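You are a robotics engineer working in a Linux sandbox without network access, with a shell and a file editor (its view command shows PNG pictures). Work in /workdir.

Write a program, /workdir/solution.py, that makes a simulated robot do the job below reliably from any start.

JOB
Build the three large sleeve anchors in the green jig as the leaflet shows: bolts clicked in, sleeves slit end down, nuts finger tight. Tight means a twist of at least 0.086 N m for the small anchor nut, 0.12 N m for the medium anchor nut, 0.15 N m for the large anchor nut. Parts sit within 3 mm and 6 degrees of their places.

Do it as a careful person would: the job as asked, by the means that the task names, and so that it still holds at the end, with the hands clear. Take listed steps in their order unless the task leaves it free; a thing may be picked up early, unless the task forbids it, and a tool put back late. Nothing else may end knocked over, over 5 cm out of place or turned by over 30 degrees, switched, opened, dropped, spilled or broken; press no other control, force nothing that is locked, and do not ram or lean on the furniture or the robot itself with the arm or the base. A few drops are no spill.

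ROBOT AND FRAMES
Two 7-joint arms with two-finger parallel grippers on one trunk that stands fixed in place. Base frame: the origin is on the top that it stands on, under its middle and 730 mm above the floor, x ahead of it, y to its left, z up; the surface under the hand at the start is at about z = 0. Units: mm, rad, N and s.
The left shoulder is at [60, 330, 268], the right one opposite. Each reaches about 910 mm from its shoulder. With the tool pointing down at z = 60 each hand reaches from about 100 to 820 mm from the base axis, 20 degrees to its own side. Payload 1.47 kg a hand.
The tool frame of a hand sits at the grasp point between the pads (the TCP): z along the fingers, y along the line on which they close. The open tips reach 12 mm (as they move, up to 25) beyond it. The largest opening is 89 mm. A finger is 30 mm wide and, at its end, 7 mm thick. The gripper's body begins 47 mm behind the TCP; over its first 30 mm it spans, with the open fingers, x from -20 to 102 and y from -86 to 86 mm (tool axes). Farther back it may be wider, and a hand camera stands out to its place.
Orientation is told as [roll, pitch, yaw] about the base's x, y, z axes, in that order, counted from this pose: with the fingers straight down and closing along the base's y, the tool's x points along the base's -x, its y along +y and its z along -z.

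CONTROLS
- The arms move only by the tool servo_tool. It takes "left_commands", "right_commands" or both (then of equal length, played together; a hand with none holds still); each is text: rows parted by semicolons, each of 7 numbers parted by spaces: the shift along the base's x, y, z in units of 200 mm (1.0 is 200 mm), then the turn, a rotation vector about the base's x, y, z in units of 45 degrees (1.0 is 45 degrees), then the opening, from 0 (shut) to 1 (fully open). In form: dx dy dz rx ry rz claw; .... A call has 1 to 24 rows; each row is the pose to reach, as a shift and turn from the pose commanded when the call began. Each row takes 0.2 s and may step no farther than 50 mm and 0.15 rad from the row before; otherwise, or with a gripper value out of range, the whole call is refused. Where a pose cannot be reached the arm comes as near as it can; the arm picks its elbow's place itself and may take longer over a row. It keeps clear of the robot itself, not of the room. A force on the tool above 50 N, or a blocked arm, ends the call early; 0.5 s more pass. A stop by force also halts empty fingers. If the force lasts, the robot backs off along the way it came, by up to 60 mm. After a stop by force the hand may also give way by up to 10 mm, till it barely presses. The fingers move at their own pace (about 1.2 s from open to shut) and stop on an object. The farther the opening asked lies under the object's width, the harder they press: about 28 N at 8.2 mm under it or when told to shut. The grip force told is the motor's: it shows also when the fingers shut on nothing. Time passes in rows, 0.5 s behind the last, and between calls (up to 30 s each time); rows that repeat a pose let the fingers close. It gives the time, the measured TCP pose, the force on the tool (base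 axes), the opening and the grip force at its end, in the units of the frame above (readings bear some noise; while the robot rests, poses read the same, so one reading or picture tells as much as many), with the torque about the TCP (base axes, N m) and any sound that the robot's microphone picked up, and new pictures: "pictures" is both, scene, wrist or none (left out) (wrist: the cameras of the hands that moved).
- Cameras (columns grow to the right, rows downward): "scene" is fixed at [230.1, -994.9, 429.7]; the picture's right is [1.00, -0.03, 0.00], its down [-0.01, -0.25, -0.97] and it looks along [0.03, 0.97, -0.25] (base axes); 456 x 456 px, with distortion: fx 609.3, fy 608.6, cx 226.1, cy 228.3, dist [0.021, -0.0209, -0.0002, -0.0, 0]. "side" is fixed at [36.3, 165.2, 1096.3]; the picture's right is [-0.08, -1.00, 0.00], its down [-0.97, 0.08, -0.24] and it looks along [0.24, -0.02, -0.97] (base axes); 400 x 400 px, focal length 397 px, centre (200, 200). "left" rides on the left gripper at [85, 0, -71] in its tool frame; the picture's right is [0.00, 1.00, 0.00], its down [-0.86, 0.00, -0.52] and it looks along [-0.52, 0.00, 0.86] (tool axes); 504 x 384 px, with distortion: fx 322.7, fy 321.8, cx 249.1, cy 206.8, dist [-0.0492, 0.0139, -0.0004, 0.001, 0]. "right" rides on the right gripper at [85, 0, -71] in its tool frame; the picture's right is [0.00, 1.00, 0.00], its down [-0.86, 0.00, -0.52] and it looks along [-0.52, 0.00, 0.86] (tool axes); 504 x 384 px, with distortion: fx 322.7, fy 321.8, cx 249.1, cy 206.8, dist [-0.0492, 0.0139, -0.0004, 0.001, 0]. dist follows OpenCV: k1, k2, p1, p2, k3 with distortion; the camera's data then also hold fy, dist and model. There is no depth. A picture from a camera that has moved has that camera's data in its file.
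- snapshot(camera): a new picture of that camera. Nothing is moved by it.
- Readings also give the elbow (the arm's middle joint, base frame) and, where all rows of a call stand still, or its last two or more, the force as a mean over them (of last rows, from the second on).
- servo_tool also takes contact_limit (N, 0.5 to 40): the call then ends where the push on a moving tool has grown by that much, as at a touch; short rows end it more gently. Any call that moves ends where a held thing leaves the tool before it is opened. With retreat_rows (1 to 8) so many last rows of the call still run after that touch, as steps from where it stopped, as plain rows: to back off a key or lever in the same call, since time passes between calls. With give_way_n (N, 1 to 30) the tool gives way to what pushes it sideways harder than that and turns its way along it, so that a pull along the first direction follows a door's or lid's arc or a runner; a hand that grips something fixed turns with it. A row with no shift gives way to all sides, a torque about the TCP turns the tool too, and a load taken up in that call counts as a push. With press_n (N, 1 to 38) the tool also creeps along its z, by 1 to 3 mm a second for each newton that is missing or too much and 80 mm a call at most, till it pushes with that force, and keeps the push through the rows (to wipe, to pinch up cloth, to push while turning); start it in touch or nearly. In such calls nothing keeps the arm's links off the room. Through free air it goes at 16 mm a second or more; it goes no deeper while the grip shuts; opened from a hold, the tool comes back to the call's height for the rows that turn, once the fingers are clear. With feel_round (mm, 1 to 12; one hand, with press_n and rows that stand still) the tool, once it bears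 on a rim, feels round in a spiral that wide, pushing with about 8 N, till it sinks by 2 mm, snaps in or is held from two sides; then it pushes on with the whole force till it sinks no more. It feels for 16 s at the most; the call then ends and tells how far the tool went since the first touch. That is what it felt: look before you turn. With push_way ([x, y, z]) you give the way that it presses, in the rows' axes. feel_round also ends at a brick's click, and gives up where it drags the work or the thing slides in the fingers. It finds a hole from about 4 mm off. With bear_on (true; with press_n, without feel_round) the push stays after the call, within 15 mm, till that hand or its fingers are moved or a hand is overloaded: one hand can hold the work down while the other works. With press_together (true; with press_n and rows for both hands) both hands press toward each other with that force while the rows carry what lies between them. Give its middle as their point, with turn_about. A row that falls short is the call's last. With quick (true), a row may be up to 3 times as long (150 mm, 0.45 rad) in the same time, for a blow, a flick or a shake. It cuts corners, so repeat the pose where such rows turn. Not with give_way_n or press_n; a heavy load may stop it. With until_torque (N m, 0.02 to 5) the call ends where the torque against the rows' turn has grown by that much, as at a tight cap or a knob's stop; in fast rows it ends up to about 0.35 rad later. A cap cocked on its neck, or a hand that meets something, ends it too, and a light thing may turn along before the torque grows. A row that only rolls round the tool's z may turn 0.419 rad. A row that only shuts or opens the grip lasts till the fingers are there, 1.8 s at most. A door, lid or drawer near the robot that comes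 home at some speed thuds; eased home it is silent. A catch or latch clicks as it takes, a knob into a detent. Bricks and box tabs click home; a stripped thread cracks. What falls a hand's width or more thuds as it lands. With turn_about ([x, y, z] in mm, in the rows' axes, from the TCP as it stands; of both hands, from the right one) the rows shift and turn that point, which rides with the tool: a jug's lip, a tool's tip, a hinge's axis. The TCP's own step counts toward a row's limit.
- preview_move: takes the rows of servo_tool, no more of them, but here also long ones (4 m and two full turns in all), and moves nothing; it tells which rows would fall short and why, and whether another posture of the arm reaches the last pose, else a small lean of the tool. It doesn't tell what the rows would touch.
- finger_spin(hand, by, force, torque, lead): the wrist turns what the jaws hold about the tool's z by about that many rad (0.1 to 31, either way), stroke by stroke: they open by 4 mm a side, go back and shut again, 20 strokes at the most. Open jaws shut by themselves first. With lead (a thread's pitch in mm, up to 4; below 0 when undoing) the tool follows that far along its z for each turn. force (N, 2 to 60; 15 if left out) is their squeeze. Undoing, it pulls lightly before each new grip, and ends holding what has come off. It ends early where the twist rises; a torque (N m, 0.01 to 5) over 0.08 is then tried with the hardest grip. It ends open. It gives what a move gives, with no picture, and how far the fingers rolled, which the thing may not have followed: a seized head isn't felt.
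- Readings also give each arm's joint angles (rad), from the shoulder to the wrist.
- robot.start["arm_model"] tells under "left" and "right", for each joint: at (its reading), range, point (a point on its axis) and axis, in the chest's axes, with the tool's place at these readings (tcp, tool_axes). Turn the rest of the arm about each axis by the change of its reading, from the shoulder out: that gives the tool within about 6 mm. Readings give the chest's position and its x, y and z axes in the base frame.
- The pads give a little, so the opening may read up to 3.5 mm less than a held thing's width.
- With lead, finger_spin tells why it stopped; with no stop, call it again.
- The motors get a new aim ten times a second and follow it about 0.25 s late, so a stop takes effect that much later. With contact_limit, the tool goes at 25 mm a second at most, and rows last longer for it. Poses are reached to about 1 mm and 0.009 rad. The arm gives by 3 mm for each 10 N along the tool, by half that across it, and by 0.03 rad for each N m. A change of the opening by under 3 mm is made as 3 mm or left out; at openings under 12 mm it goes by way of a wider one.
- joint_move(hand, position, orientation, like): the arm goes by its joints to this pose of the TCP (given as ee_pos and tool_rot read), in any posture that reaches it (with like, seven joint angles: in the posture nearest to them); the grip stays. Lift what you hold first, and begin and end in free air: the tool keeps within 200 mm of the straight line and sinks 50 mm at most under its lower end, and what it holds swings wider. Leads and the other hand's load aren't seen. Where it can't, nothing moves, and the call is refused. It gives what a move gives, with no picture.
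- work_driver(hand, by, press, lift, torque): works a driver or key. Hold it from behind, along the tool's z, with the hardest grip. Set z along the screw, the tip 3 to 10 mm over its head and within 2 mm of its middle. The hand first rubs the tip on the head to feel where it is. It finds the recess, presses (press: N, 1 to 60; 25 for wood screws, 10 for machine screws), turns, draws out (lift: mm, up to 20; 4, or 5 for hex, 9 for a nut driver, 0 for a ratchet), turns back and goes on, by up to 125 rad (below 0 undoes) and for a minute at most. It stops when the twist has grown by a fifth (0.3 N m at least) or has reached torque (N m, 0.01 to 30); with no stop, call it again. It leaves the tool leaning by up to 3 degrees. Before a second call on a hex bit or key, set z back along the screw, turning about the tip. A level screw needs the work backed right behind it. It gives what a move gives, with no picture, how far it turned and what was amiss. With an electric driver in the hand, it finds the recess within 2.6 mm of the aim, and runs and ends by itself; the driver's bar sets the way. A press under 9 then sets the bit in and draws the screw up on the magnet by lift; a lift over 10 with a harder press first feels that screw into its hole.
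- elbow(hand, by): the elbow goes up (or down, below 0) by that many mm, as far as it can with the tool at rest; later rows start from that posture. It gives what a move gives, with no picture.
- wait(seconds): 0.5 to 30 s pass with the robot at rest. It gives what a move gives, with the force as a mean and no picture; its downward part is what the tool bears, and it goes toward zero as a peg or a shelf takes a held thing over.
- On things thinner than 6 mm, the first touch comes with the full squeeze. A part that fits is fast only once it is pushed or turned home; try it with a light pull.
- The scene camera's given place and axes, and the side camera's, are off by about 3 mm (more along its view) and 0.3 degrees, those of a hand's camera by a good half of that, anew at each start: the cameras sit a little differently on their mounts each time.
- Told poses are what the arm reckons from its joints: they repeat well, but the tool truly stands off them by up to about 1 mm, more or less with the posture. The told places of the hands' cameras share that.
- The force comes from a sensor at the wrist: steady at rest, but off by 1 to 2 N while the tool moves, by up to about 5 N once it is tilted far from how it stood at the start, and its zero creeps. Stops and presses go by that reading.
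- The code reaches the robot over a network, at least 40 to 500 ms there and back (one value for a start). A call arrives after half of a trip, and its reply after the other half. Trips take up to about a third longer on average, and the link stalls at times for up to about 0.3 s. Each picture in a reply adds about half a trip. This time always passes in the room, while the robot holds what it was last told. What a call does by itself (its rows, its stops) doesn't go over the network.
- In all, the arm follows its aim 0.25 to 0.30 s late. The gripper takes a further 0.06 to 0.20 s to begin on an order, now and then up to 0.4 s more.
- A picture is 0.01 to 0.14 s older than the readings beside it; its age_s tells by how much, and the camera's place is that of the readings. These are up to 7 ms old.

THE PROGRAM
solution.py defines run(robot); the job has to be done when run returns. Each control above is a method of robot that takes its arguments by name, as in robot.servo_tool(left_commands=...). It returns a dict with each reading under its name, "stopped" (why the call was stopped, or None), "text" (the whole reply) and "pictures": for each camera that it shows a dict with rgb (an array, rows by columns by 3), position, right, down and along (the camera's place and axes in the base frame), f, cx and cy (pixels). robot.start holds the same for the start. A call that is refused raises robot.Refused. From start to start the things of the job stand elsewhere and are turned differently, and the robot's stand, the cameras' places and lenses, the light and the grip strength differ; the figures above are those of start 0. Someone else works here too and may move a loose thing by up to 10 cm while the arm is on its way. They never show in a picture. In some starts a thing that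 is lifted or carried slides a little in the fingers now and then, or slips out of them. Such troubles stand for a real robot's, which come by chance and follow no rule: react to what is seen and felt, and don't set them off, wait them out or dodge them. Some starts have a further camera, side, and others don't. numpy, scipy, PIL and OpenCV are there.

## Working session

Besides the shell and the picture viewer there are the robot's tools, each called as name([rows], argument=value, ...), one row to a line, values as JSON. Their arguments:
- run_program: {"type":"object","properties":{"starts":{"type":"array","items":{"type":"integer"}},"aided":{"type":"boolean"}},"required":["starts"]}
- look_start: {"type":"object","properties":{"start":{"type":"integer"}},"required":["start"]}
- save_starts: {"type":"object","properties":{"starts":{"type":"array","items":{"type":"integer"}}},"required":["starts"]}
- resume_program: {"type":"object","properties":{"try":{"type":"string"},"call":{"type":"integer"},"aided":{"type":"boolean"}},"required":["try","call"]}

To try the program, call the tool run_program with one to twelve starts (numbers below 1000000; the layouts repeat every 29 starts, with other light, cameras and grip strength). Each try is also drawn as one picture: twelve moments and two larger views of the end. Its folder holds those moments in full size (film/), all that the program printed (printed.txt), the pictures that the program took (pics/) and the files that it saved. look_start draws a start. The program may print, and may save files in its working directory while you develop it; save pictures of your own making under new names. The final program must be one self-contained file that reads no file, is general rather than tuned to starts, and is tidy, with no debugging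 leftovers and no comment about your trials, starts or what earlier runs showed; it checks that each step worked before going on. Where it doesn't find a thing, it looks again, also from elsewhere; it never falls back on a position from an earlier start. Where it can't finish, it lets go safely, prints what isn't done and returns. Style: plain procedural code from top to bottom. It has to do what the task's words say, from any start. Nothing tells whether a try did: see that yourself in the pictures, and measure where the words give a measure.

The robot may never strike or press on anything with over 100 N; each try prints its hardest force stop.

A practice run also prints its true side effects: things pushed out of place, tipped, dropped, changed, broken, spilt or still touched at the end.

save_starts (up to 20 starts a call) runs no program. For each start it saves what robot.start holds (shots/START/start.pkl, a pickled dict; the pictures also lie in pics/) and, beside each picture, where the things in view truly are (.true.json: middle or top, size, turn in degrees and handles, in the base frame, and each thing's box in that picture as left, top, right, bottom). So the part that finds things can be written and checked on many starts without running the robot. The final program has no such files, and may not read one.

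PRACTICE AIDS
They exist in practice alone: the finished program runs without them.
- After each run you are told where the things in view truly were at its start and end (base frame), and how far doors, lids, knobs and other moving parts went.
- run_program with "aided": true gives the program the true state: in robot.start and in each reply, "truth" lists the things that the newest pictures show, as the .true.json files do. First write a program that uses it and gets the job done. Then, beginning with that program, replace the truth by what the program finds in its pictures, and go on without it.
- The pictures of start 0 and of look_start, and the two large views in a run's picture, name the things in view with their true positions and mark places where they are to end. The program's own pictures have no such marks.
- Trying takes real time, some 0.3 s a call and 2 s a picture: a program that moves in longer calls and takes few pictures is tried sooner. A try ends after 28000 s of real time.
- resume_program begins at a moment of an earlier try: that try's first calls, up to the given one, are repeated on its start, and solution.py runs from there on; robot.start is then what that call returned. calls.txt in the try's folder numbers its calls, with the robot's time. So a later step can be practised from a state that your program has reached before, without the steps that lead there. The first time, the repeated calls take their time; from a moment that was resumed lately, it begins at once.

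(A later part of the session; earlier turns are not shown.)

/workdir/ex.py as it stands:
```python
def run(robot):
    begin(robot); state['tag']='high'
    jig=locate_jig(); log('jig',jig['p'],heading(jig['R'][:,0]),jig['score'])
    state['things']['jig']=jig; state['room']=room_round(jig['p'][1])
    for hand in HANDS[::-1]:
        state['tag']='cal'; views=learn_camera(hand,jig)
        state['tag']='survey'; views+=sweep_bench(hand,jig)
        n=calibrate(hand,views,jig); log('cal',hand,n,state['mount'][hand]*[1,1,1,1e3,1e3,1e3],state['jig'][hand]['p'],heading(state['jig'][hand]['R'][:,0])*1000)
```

```bash
cd /workdir && wc -l p/*.py hooks.py ex.py dev.py tools.py && cat p/01_head.py p/02_geom.py
```

```text
   43 p/01_head.py
  168 p/02_geom.py
  209 p/03_motion.py
  140 p/04_vision.py
  215 p/05_search.py
   56 p/06_survey.py
   27 hooks.py
    8 ex.py
   23 dev.py
   43 tools.py
  932 total
"""Build three sleeve anchors in the green jig: bolts, then sleeves, washers and nuts.

Things are found by matching their outlines to the edges in the hand cameras' pictures.
A thing is a dict with its name, its shape, the middle of its foot (p) and its axes (R).
Units are mm, rad and N, in the base frame.
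"""
import cv2
import numpy as np
from scipy.optimize import least_squares
from scipy.spatial.transform import Rotation

HANDS = ("left", "right")
KINDS = ("bolt", "sleeve", "washer", "nut")
SIZES = ("large", "medium", "small")
UP = np.array([0.0, 0.0, 1.0])
FINGERS_DOWN = np.diag([-1.0, 1.0, -1.0])
FULL_OPENING = 89.0
SIDE = {"left": 1, "right": -1}
SHOULDER = {"left": np.array([60.0, 330.0, 268.0]), "right": np.array([60.0, -330.0, 268.0])}

THREAD = {"small": 12.0, "medium": 16.0, "large": 20.0}
PITCH = {"small": 1.75, "medium": 2.0, "large": 2.5}
CONE = {"small": 17.0, "medium": 21.0, "large": 26.0}
WIDTH = {"bolt": THREAD,
         "sleeve": {"small": 16.0, "medium": 20.0, "large": 25.0},
         "washer": {"small": 24.0, "medium": 30.0, "large": 37.0},
         "nut": {"small": 19.0, "medium": 24.0, "large": 30.0}}
HEIGHT = {"bolt": {"small": 90.0, "medium": 105.0, "large": 120.0},
          "sleeve": {"small": 58.0, "medium": 70.0, "large": 82.0},
          "washer": {"small": 3.0, "medium": 3.0, "large": 3.0},
          "nut": {"small": 10.0, "medium": 13.0, "large": 16.0}}
SEAT_PLACE = {"small": 85.0, "medium": 0.0, "large": -85.0}
SEAT_WIDTH = {"small": 33.5, "medium": 37.5, "large": 43.0}
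ROW_PLACE = {"small": 1, "medium": -1, "large": 0}
ROW_STEP = {"bolt": 55.0, "washer": 66.0}
ROW_SIDE = 35.0
PLATE_TOP, SEAT_TOP, BOARD_TOP, RACK_TOP = 14.0, 30.0, 9.0, 29.0
SURE = {"bolt": 0.55, "sleeve": 0.6, "washer": 0.75, "nut": 0.68}
LIKELY = {"bolt": 0.35, "sleeve": 0.35, "washer": 0.45, "nut": 0.4}

state = {}


# ---------------------------------------------------------------- geometry

def turn(vector):
    return Rotation.from_rotvec(vector).as_matrix()


def turn_vector(matrix):
    return Rotation.from_matrix(matrix).as_rotvec()


def wrap(angle, middle=0.0):
    return (angle - middle + np.pi) % (2 * np.pi) - np.pi + middle


def heading(vector):
    return np.arctan2(vector[1], vector[0])


def level(angle):
    """The level unit vector with this heading."""
    return np.array([np.cos(angle), np.sin(angle), 0.0])


def swing_between(a, b):
    """The shortest turn that takes the unit vector a to b."""
    axis = np.cross(a, b)
    return axis / max(np.linalg.norm(axis), 1e-9) * np.arctan2(np.linalg.norm(axis), a @ b)


def attitude(yaw, lean=(0, 0, 0)):
    """The axes of a tool that points down at this yaw and is then leant."""
    return turn(lean) @ turn(yaw * UP) @ FINGERS_DOWN


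def yaw_and_lean(R):
    lean = swing_between(-UP, R[:, 2])
    return heading((turn(-lean) @ R @ FINGERS_DOWN)[:, 0]), lean


def box(x0, x1, y0, y1, z0, z1):
    return "prism", np.array([[x0, y0], [x1, y0], [x1, y1], [x0, y1]], float), z0, z1


def rod(x, y, width, z0, z1, bore=0.0):
    return "round", np.array([x, y, width / 2, width / 2, bore / 2]), z0, z1


def part_shape(kind, size):
    """Solids in the part's own frame; z runs from its foot to its top."""
    width, height, thread = WIDTH[kind][size], HEIGHT[kind][size], THREAD[size]
    if kind == "bolt":
        cone = "round", np.array([0, 0, CONE[size] / 2, width / 2, 0]), 0.0, 24.0
        return [cone, rod(0, 0, width, 24.0, height - 0.05 * width)]
    if kind == "nut":
        corners = np.array([level(a)[:2] for a in np.radians(np.arange(30, 390, 60))]) * width / np.sqrt(3)
        return [("prism", corners, 0.03 * width, height - 0.03 * width), rod(0, 0, 0, 0, height, thread + 0.6)]
    return [rod(0, 0, width, 0, height, thread + 1)]


def jig_shape():
    return [box(-32, 32, -120, 120, 0, PLATE_TOP)] + [
        rod(0, SEAT_PLACE[size], SEAT_WIDTH[size], PLATE_TOP, SEAT_TOP, CONE[size] + 4) for size in SIZES]


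def board_shape(kind):
    """The board that holds the bolts in a rack, or the one that holds the washers on pegs."""
    places = [(ROW_PLACE[size] * ROW_STEP[kind], THREAD[size]) for size in SIZES]
    if kind == "washer":
        return [box(-105, 105, -70, 70, 0, BOARD_TOP)] + [rod(x, ROW_SIDE, width, 20, 22) for x, width in places]
    return [box(-95, 95, -70, 70, 0, BOARD_TOP), box(-79, 79, 13, 57, BOARD_TOP, RACK_TOP)] + [
        rod(x, -ROW_SIDE, width - 3, BOARD_TOP, RACK_TOP) for x, width in places]


def make_thing(name, shape, p=(0, 0, 0), yaw=0.0):
    return {"name": name, "shape": shape, "p": np.array(p, float), "R": turn(yaw * UP)}


def make_part(kind, size, p=(0, 0, 0), yaw=0.0):
    return dict(make_thing(f"{size} {kind}", part_shape(kind, size), p, yaw), kind=kind, size=size,
                width=WIDTH[kind][size], height=HEIGHT[kind][size])


def middle(thing):
    return thing["p"] + thing["R"][:, 2] * thing.get("height", 0) / 2


def segment(a, b, spacing):
    """Points along a straight edge, with the edge's direction at each."""
    length = np.linalg.norm(b - a)
    count = int(np.clip(length / spacing, 2, 24))
    along = (np.arange(count)[:, None] + 0.5) / count
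    return np.hstack([a + (b - a) * along, np.tile((b - a) / length, (count, 1))])


def prism_edges(corners, z0, z1, eye):
    edges = []
    sides = np.roll(corners, -1, 0) - corners
    facing = sides[:, 1] * (eye[0] - corners[:, 0]) > sides[:, 0] * (eye[1] - corners[:, 1])
    for i, (corner, side) in enumerate(zip(corners, sides)):
        for z, open_end in ((z0, eye[2] < z0), (z1, eye[2] > z1)):
            if open_end or facing[i]:
                edges.append(segment(np.append(corner, z), np.append(corner + side, z), 2.5))
        if facing[i] != facing[i - 1]:
            edges.append(segment(np.append(corner, z0), np.append(corner, z1), 4.0))
    return edges


def round_edges(numbers, z0, z1, eye):
    x, y, r0, r1, bore = numbers
    angles = np.arange(28) * np.pi / 14
    out = np.stack([np.cos(angles), np.sin(angles), 0 * angles], 1)
    around = np.cross(UP, out)
    sight = eye[:2] - (x, y)
    edges = []
    for z, other, radius, open_end in ((z0, z1, r0, eye[2] < z0), (z1, z0, r1, eye[2] > z1)):
        if radius:
            rim = np.hstack([(x, y, z) + radius * out, around])
            edges.append(rim[open_end | (out[:, :2] @ sight > radius)])
        if bore:
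            rim = np.hstack([(x, y, z) + bore * out, around])
            through = bore * out[:, :2] + (sight - bore * out[:, :2]) * (other - z) / (eye[2] - z + 1e-9)
            edges.append(rim[open_end | (np.hypot(*through.T) < bore) & (abs(eye[2] - z) > z1 - z0)])
    if r0 and np.hypot(*sight) > 1.5 * r0:
        for sign in (-1, 1):
            side = level(heading(sight) + sign * np.arccos(r1 / np.hypot(*sight)))
            edges.append(segment((x, y, z0) + r0 * side, (x, y, z1) + r1 * side, 4.0))
    return edges


def outline(thing, eye):
    """Points on the edges that a camera at eye sees of a thing, and the edges' directions."""
    p, R = thing["p"], thing["R"]
    edges = []
    for form, numbers, z0, z1 in thing["shape"]:
        edges += (prism_edges if form == "prism" else round_edges)(numbers, z0, z1, (eye - p) @ R)
    edges = np.vstack(edges)
    edges = edges[edges[:, 2] >= thing.get("hidden_below", -1e9)]
    return p + edges[:, :3] @ R.T, edges[:, 3:] @ R.T


def distance_to(thing, points):
    """How far points lie outside a thing (below 0 inside it)."""
    local = (points - thing["p"]) @ thing["R"]
    nearest = np.full(local.shape[:-1], np.inf)
    for form, numbers, z0, z1 in thing["shape"]:
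        if form == "prism":
            sides = np.roll(numbers, -1, 0) - numbers
            normals = sides[:, ::-1] * (1, -1) / np.hypot(*sides.T)[:, None]
            across = (local[..., :2] @ normals.T - (numbers * normals).sum(1)).max(-1)
        else:
            across = np.hypot(local[..., 0] - numbers[0], local[..., 1] - numbers[1]) - numbers[2]
        along = np.maximum(z0 - local[..., 2], local[..., 2] - z1)
        outside = np.hypot(np.maximum(across, 0), np.maximum(along, 0))
        nearest = np.minimum(nearest, outside + np.minimum(np.maximum(across, along), 0))
    return nearest


def leaflet_at(p, yaw):
    """The leaflet's sloping face; p is the middle of its foot."""
    leaflet = make_thing("leaflet", [box(-210, 210, 0, 305, -2, 0)], p, yaw)
    return dict(leaflet, R=leaflet["R"] @ turn([np.radians(60), 0, 0]))


def tip_reach(opening):
    """How far the fingertips stand beyond the tool's centre point."""
    return np.interp(opening, [0, 8, 22, 36, 53, 89], [24.5, 25.2, 25.4, 24.6, 22.5, 12.8])
```

```bash
cd /workdir && cat p/03_motion.py p/04_vision.py
```

```text
# ---------------------------------------------------------------- the arms

def act(control, **arguments):
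    """Call a control and keep its readings."""
    state["reply"] = getattr(state["robot"], control)(**arguments)
    return state["reply"]


def reading(hand, name):
    return np.array(state["reply"][f"{hand}_{name}"], float)


def tool_pose(hand):
    return reading(hand, "ee_pos"), Rotation.from_euler("xyz", reading(hand, "tool_rot")).as_matrix() @ FINGERS_DOWN


def rows_for(hand, poses):
    p0, R0 = tool_pose(hand)
    claw = state["opening"][hand] / FULL_OPENING
    rows = [[*(p - p0) / 200, *turn_vector(R @ R0.T) / (np.pi / 4), claw] for p, R in poses]
    return {f"{hand}_commands": "; ".join(" ".join(f"{value:.5f}" for value in row) for row in rows)}


def straight(start, end, step=44.0):
    (p0, R0), (p1, R1) = start, end
    twist = turn_vector(R1 @ R0.T)
    count = int(np.ceil(max(np.linalg.norm(p1 - p0) / step, np.linalg.norm(twist) / 0.12, 1)))
    return [(p0 + (p1 - p0) * k / count, turn(twist * k / count) @ R0) for k in range(1, count + 1)]


def go_straight(hand, p, R=None, step=44.0, **options):
    """Move the tool along a line; tell whether it arrived without a stop."""
    start = tool_pose(hand)
    poses = straight(start, (p, start[1] if R is None else R), step)
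    for first in range(0, len(poses), 24):
        batch = poses[first:first + 24]
        if act("servo_tool", **rows_for(hand, batch), **options)["stopped"]:
            return False
        if np.linalg.norm(tool_pose(hand)[0] - batch[-1][0]) > 12:
            return False
    return True


def set_opening(hand, opening):
    """Open or shut the fingers, and tell the width that they came to."""
    state["opening"][hand] = float(np.clip(opening, 0, FULL_OPENING))
    act("servo_tool", **rows_for(hand, [tool_pose(hand)]))
    return float(reading(hand, "grip_width"))


def arm_pose(hand, joints):
    """The tool's place and axes at these joint angles, and each joint's place and axis."""
    model = state["arms"][hand]
    R, shift, points, axes = np.eye(3), state["chest"], [], []
    turns = turn(np.array(model["axis"]) * (joints - model["at"])[:, None])
    for joint_turn, point, axis in zip(turns, model["point"], model["axis"]):
        points.append(R @ point + shift)
        axes.append(R @ axis)
        R = R @ joint_turn
        shift = points[-1] - R @ point
    return R @ model["tcp"] + shift, R @ np.transpose(model["tool_axes"]), np.array(points), np.array(axes)


def posture(hand, p, R):
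    """Joint angles for this pose of the tool with the elbow straight up, or None if it is out of reach."""
    wrist = p - 247 * R[:, 2] - SHOULDER[hand]
    roll = wrap(yaw_and_lean(R)[0] - heading(wrist) - np.pi)
    if np.linalg.norm(wrist) > 720 or np.hypot(*wrist[:2]) < 110:
        return None
    joints = np.array([-SIDE[hand] * heading(wrist), 0, 0, 1.9, 0, 1.3, SIDE[hand] * roll])
    used = [0, 1, 3, 4, 5, 6]
    low, high = np.transpose(state["arms"][hand]["range"])
    for _ in range(20):
        at, axes_at, points, axes = arm_pose(hand, joints)
        error = np.append(p - at, 300 * turn_vector(R @ axes_at.T))
        if np.linalg.norm(error) < 0.5:
            spare = np.array([0.1, 0.05, 0.1, 0.02, 0.1, 0.1, 0.15])
            return joints if np.all((low + spare < joints) & (joints < high - spare)) and joints[3] > 0.45 else None
        rates = np.hstack([np.cross(axes, at - points), 300 * axes])[used].T
        step = np.linalg.solve(rates.T @ rates + 30 * np.eye(6), rates.T @ error)
        joints[used] += step * min(1, 0.5 / abs(step).max())
    return None


def go_by_joints(hand, p, R, joints):
    orientation = Rotation.from_matrix(R @ FINGERS_DOWN).as_euler("xyz")
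    try:
        reply = act("joint_move", hand=hand, position=p.tolist(), orientation=orientation.tolist(), like=joints.tolist())
    except state["robot"].Refused:
        return False
    return not reply["stopped"] and np.linalg.norm(tool_pose(hand)[0] - p) < 5


# ---------------------------------------------------------------- keeping clear

def finger_boxes(opening):
    """Boxes round the fingers and their links, in the tool frame."""
    gap, tip = opening / 2, tip_reach(opening)
    steps = ((15, 7.5, tip - 22, tip), (15, 14, tip - 48, tip - 22), (18, 41, -77, tip - 48))
    return [box(-half, half, *sorted((side * gap, side * (gap + thick))), z0, z1)
            for half, thick, z0, z1 in steps for side in (-1, 1)]


def skin(solid, spacing):
    """Points all over a box."""
    _, corners, z0, z1 = solid
    low, high = np.append(corners[0], z0), np.append(corners[2], z1)
    lines = [np.linspace(a, b, int((b - a) / spacing) + 2) for a, b in zip(low, high)]
    points = np.stack(np.meshgrid(*lines), -1).reshape(-1, 3)
    return points[((points == low) | (points == high)).any(1)]


def hand_points(opening, held=None):
    """Points on the hand, its camera, the wrist and what it holds, in the tool frame."""
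    fingers = finger_boxes(opening)
    body = [box(-26, 26, -45, 45, -85, -45), box(-58, 38, -52, 52, -160, -83), box(-48, 48, -48, 48, -290, -160),
            box(64, 106, -20, 20, -100, -55), box(35, 85, -10, 10, -150, -90)]
    points = [skin(solid, 8) for solid in fingers[:4]] + [skin(solid, 22) for solid in fingers[4:] + body]
    if held:
        half = held["width"] / 2
        points.append(held["p"] + skin(box(-half, half, -half, half, 0, held["height"]), 15) @ held["R"].T)
    return np.vstack(points)


def stand():
    """The robot's mast and the feet of its arms."""
    mast = [rod(0, 0, 104, 0, 90), box(-100, 72, -32, 32, 80, 110), box(-100, 18, -20, 20, 100, 700)]
    return make_thing("stand", mast + [rod(60, y, width, 0, top) for y in (330, -330) for width, top in ((128, 12), (96, 300))])


def surroundings(hand):
    """What a hand has to keep clear of: the robot itself, the room and all known things."""
    other_shoulder = make_thing("shoulder", [box(-30, 115, *sorted((-SIDE[hand] * 205, -SIDE[hand] * 385)), 210, 560)])
    return [stand(), other_shoulder, state["room"], *state["things"].values()]


def room_round(jig_y):
    """The walls at the bench's left end and back, and the other job at its right end."""
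    return make_thing("room", [box(-900, 900, jig_y + 600, 2000, 0, 2000), box(730, 2000, -2000, 2000, 0, 2000),
                               box(200, 900, -2000, jig_y - 660, 0, 280)])


def gaps(points, things):
    """How near these points come to each of the things."""
    return np.array([distance_to(thing, points).min() for thing in things])


def elbow_is_free(hand, joints):
    points = arm_pose(hand, joints)[2]
    leaflet = [thing for thing in state["things"].values() if thing["name"] == "leaflet"]
    return gaps(points[3:4], [state["room"]])[0] > 110 and gaps(points[4:7], [state["room"], *leaflet]).min() > 65


def usable_posture(hand, p, R):
    joints = posture(hand, p, R)
    return joints if joints is not None and elbow_is_free(hand, joints) else None


def travel(hand, p, R):
    """Take the tool through free air to this pose, going up and over things where that is needed."""
    things, points = surroundings(hand), hand_points(state["opening"][hand], state["held"])
    goal = usable_posture(hand, p, R)
    if goal is None:
        return False
    start = (*tool_pose(hand), reading(hand, "joint angles"))

    def room_at(joints):
        at, axes = arm_pose(hand, joints)[:2]
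        body = at + points @ axes.T
        return np.append(gaps(body, things), body[:, 2].min() - 80)

    wanted = np.minimum(18, np.minimum(room_at(start[2]), room_at(goal)) - 3)

    def is_free(a, b):
        steps = np.linspace(a[2], b[2], int(abs(a[2] - b[2]).max() / 0.15 + np.linalg.norm(a[0] - b[0]) / 30) + 3)[1:-1]
        return all((room_at(joints) >= wanted).all() and elbow_is_free(hand, joints) for joints in steps)

    def ways_out(end):
        ways = [(0, [])]
        for rise in (40, 100, 180, 280):
            for pull in (0, 0.4):
                raised = end[0] + rise * UP + pull * (SHOULDER[hand] + (330, 0, 0) - end[0]) * (1, 1, 0)
                joints = usable_posture(hand, raised, end[1])
                if joints is not None and is_free(end, (raised, end[1], joints)):
                    ways.append((rise + 150 * pull, [(raised, end[1], joints)]))
        return ways

    end = (p, R, goal)
    if is_free(start, end):
        return go_by_joints(hand, *end)
    ups, downs = ways_out(start), ways_out(end)
    for _, up, down in sorted(((a + b, up, down) for a, up in ups for b, down in downs), key=lambda way: way[0]):
        if is_free((up or [start])[0], (down or [end])[0]):
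            return all(go_by_joints(hand, *stop) for stop in up + down + [end])
    return False


def park(hand):
    """Hold a hand high over its own shoulder's side, clear of the work and of the other arm."""
    return travel(hand, SHOULDER[hand] + (400, 0, 450), attitude(np.pi, (0, -1, 0)))


def take_turn(hand):
    """Only one arm works at a time."""
    if state["active"] not in (None, hand) and not park(state["active"]):
        raise RuntimeError(f"the {state['active']} arm cannot get out of the way")
    state["active"] = hand


# ---------------------------------------------------------------- pictures

def edge_field(rgb, blur):
    """Per pixel: how clearly an edge of brightness or colour runs there, as a vector at twice its normal's angle."""
    red, green, blue = cv2.split(np.log(rgb.astype(np.float32) + 20))
    image = cv2.GaussianBlur(cv2.merge([(red + green + blue) / 3, CW * (red - blue), CW * (green - (red + blue) / 2)]), (0, 0), blur)
    gx, gy = cv2.Sobel(image, -1, 1, 0), cv2.Sobel(image, -1, 0, 1)
    xx, yy, xy = (cv2.transform(a * b, np.ones((1, 3))) for a, b in ((gx, gx), (gy, gy), (gx, gy)))
    energy = xx + yy
    scale = (energy + cv2.GaussianBlur(energy, (0, 0), 2 * blur + 1)) / 2 + NOISE / blur ** 2
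    return np.dstack([(xx - yy) / scale, 2 * xy / scale])
import os
NOISE = float(os.environ.get('NOISE',0.008)); CW=float(os.environ.get('CW',2.5))


def project(view, points):
    local = (points - view["eye"]) @ view["axes"].T
    return view["centre"] + view["focal"] * local[..., :2] / np.maximum(local[..., 2:], 1.0)


def pick(image, pixels):
    """The image's values at these pixels; 0 outside it."""
    pixels = np.clip(pixels, -10, 2000).astype(np.float32)
    return cv2.remap(image, pixels.reshape(-1, pixels.shape[-2], 2), None, cv2.INTER_LINEAR)


def apply_mount(view, mount):
    """Set where the camera stood, given the error of its mount (shift and turn, camera axes)."""
    view["eye"] = view["told_eye"] + mount[:3] @ view["told_axes"]
    view["axes"] = turn(mount[3:]) @ view["told_axes"]
    return view


def make_view(picture, hand, tool, opening):
    focal = np.array([picture["f"], picture.get("fy", picture["f"])])
    centre = np.array([picture["cx"], picture["cy"]])
    lens = np.array([[focal[0], 0, centre[0]], [0, focal[1], centre[1]], [0, 0, 1]])
    size = picture["rgb"].shape[1::-1]
    maps = cv2.initUndistortRectifyMap(lens, np.array(picture.get("dist", np.zeros(5)), float), None, lens, size, cv2.CV_32FC1)
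    view = {"hand": hand, "tool": tool, "focal": focal, "centre": centre, "told_eye": np.array(picture["position"], float),
            "told_axes": np.array([picture[key] for key in ("right", "down", "along")], float),
            "rgb": cv2.remap(picture["rgb"], *maps, cv2.INTER_CUBIC, borderMode=cv2.BORDER_REPLICATE)}
    apply_mount(view, state["mount"][hand])
    fingers = np.zeros(size[::-1], np.uint8)
    for _, corners, z0, z1 in finger_boxes(opening):
        points = tool[0] + np.array([[*corner, z] for corner in corners for z in (z0, z1)]) @ tool[1].T
        cv2.fillConvexPoly(fingers, cv2.convexHull(project(view, points).astype(np.int32)), 1)
    free = cv2.remap(np.ones(size[::-1], np.uint8), *maps, cv2.INTER_NEAREST) > fingers
    view["free"] = cv2.erode(free.astype(np.float32), np.ones((7, 7)), borderValue=0)
    view["rest"] = np.ones_like(view["free"])
    view["edges"] = [edge_field(view["rgb"], blur) for blur in (2.0, 0.8)]
    return view


def look(hand):
    picture = state["robot"].snapshot(camera=hand)["pictures"][hand]
    return make_view(picture, hand, tool_pose(hand), float(reading(hand, "grip_width")))


def only(view, rest):
    """The view with its edges rubbed out where rest is 0."""
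    return dict(view, rest=rest, edges=[field * rest[..., None] for field in view["edges"]])


def near_green(view):
    red, green, blue = cv2.split(cv2.blur(view["rgb"], (3, 3)) / np.median(view["rgb"], (0, 1)))
    plate = cv2.erode((green > 1.25 * red) * (green > 1.1 * blue) * np.float32(1), np.ones((2, 2)))
    return only(view, cv2.dilate(cv2.morphologyEx(plate, cv2.MORPH_CLOSE, np.ones((45, 45))), np.ones((11, 11))))


def without(view, things):
    """The view with the edges of these known things rubbed out."""
    rest = np.ones_like(view["free"])
    for thing in things:
        for solid in thing["shape"]:
            points, directions = outline(dict(thing, shape=[solid]), view["eye"])
            if len(points) == 0 or ((points - view["eye"]) @ view["axes"][2]).min() < 20:
                continue
            if "kind" in thing or solid[0] == "round":
                cv2.fillConvexPoly(rest, cv2.convexHull(project(view, points).astype(np.int32)), 0)
            else:
                ends = project(view, np.stack([points - 5 * directions, points + 5 * directions], 1))
                cv2.polylines(rest, list(np.round(ends).astype(np.int32)), False, 0)
    return only(view, cv2.erode(rest, np.ones((4, 4))))


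def match(thing, views, moves, fine=True, masked=True):
    """How well a thing's outline meets the views' edges after each move (shift, turn about its middle)."""
    pivot = middle(thing)
    turns = turn(moves[:, 3:])
    total, count, full = np.zeros(len(moves)), np.zeros(len(moves)), 1
    for view in views:
        points, directions = outline(thing, view["eye"])
        moved = (points - pivot) @ turns.transpose(0, 2, 1) + (pivot + moves[:, None, :3])
        pixels = project(view, moved)
        along = project(view, moved + directions @ turns.transpose(0, 2, 1)) - pixels
        u, v = along[..., 0], along[..., 1]
        field = pick(view["edges"][fine], pixels)
        seen = pick(view["free"], pixels) if masked else np.ones_like(u)
        total += (seen * (field[..., 0] * (v * v - u * u) - 2 * field[..., 1] * u * v) / (u * u + v * v + 1e-9)).sum(1)
        count += seen.sum(1)
        full = len(points)
    return total / np.maximum(count, 0.7 * full)


def moved_by(thing, move):
    pivot, R = middle(thing), turn(move[3:])
    return dict(thing, p=pivot + move[:3] + R @ (thing["p"] - pivot), R=R @ thing["R"])


def best_shift(thing, views, reach):
    """The thing at the best of all places within this reach on the level."""
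    steps = np.arange(-reach, reach + 0.1, 1.0)
    moves = np.array([[x, y, 0, 0, 0, 0] for x in steps for y in steps])
    return moved_by(thing, moves[match(thing, views, moves).argmax()])


def showing(views, point, most=6, radius=0.0):
    """The nearest views that show a point, or some of a level circle round it."""
    ring = point + radius * np.array([level(angle) for angle in range(6)])
    clear = [view for view in views if pick(view["free"], project(view, ring)).mean() > 0.4]
    return sorted(clear, key=lambda view: np.linalg.norm(view["eye"] - point))[:most]


def fit(thing, views, freedoms, rounds=12, masked=True):
    """Move a thing within its freedoms (rows of likely shift and turn) till its outline matches best."""
    freedoms = np.array([row for row in freedoms if np.any(row)])
    random = np.random.default_rng(0)
    spread, offset = np.eye(len(freedoms)), np.zeros(len(freedoms))
    for step in range(rounds):
        tries = random.standard_normal((40 * len(freedoms), len(freedoms))) @ spread.T
        scores = match(thing, views, tries @ freedoms, step >= rounds // 4, masked)
        best = tries[np.argsort(0.004 * ((offset + tries) ** 2).sum(1) - scores)[:len(tries) // 8]]
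        thing = moved_by(thing, best.mean(0) @ freedoms)
        offset += best.mean(0)
        scatter = 0.7 * np.cov(best.T) + 0.15 * np.outer(best.mean(0), best.mean(0)) + 0.15 * spread @ spread.T
        spread = np.linalg.cholesky(scatter)
    return dict(thing, score=match(thing, views, np.zeros((1, 6)), True, masked)[0])
```

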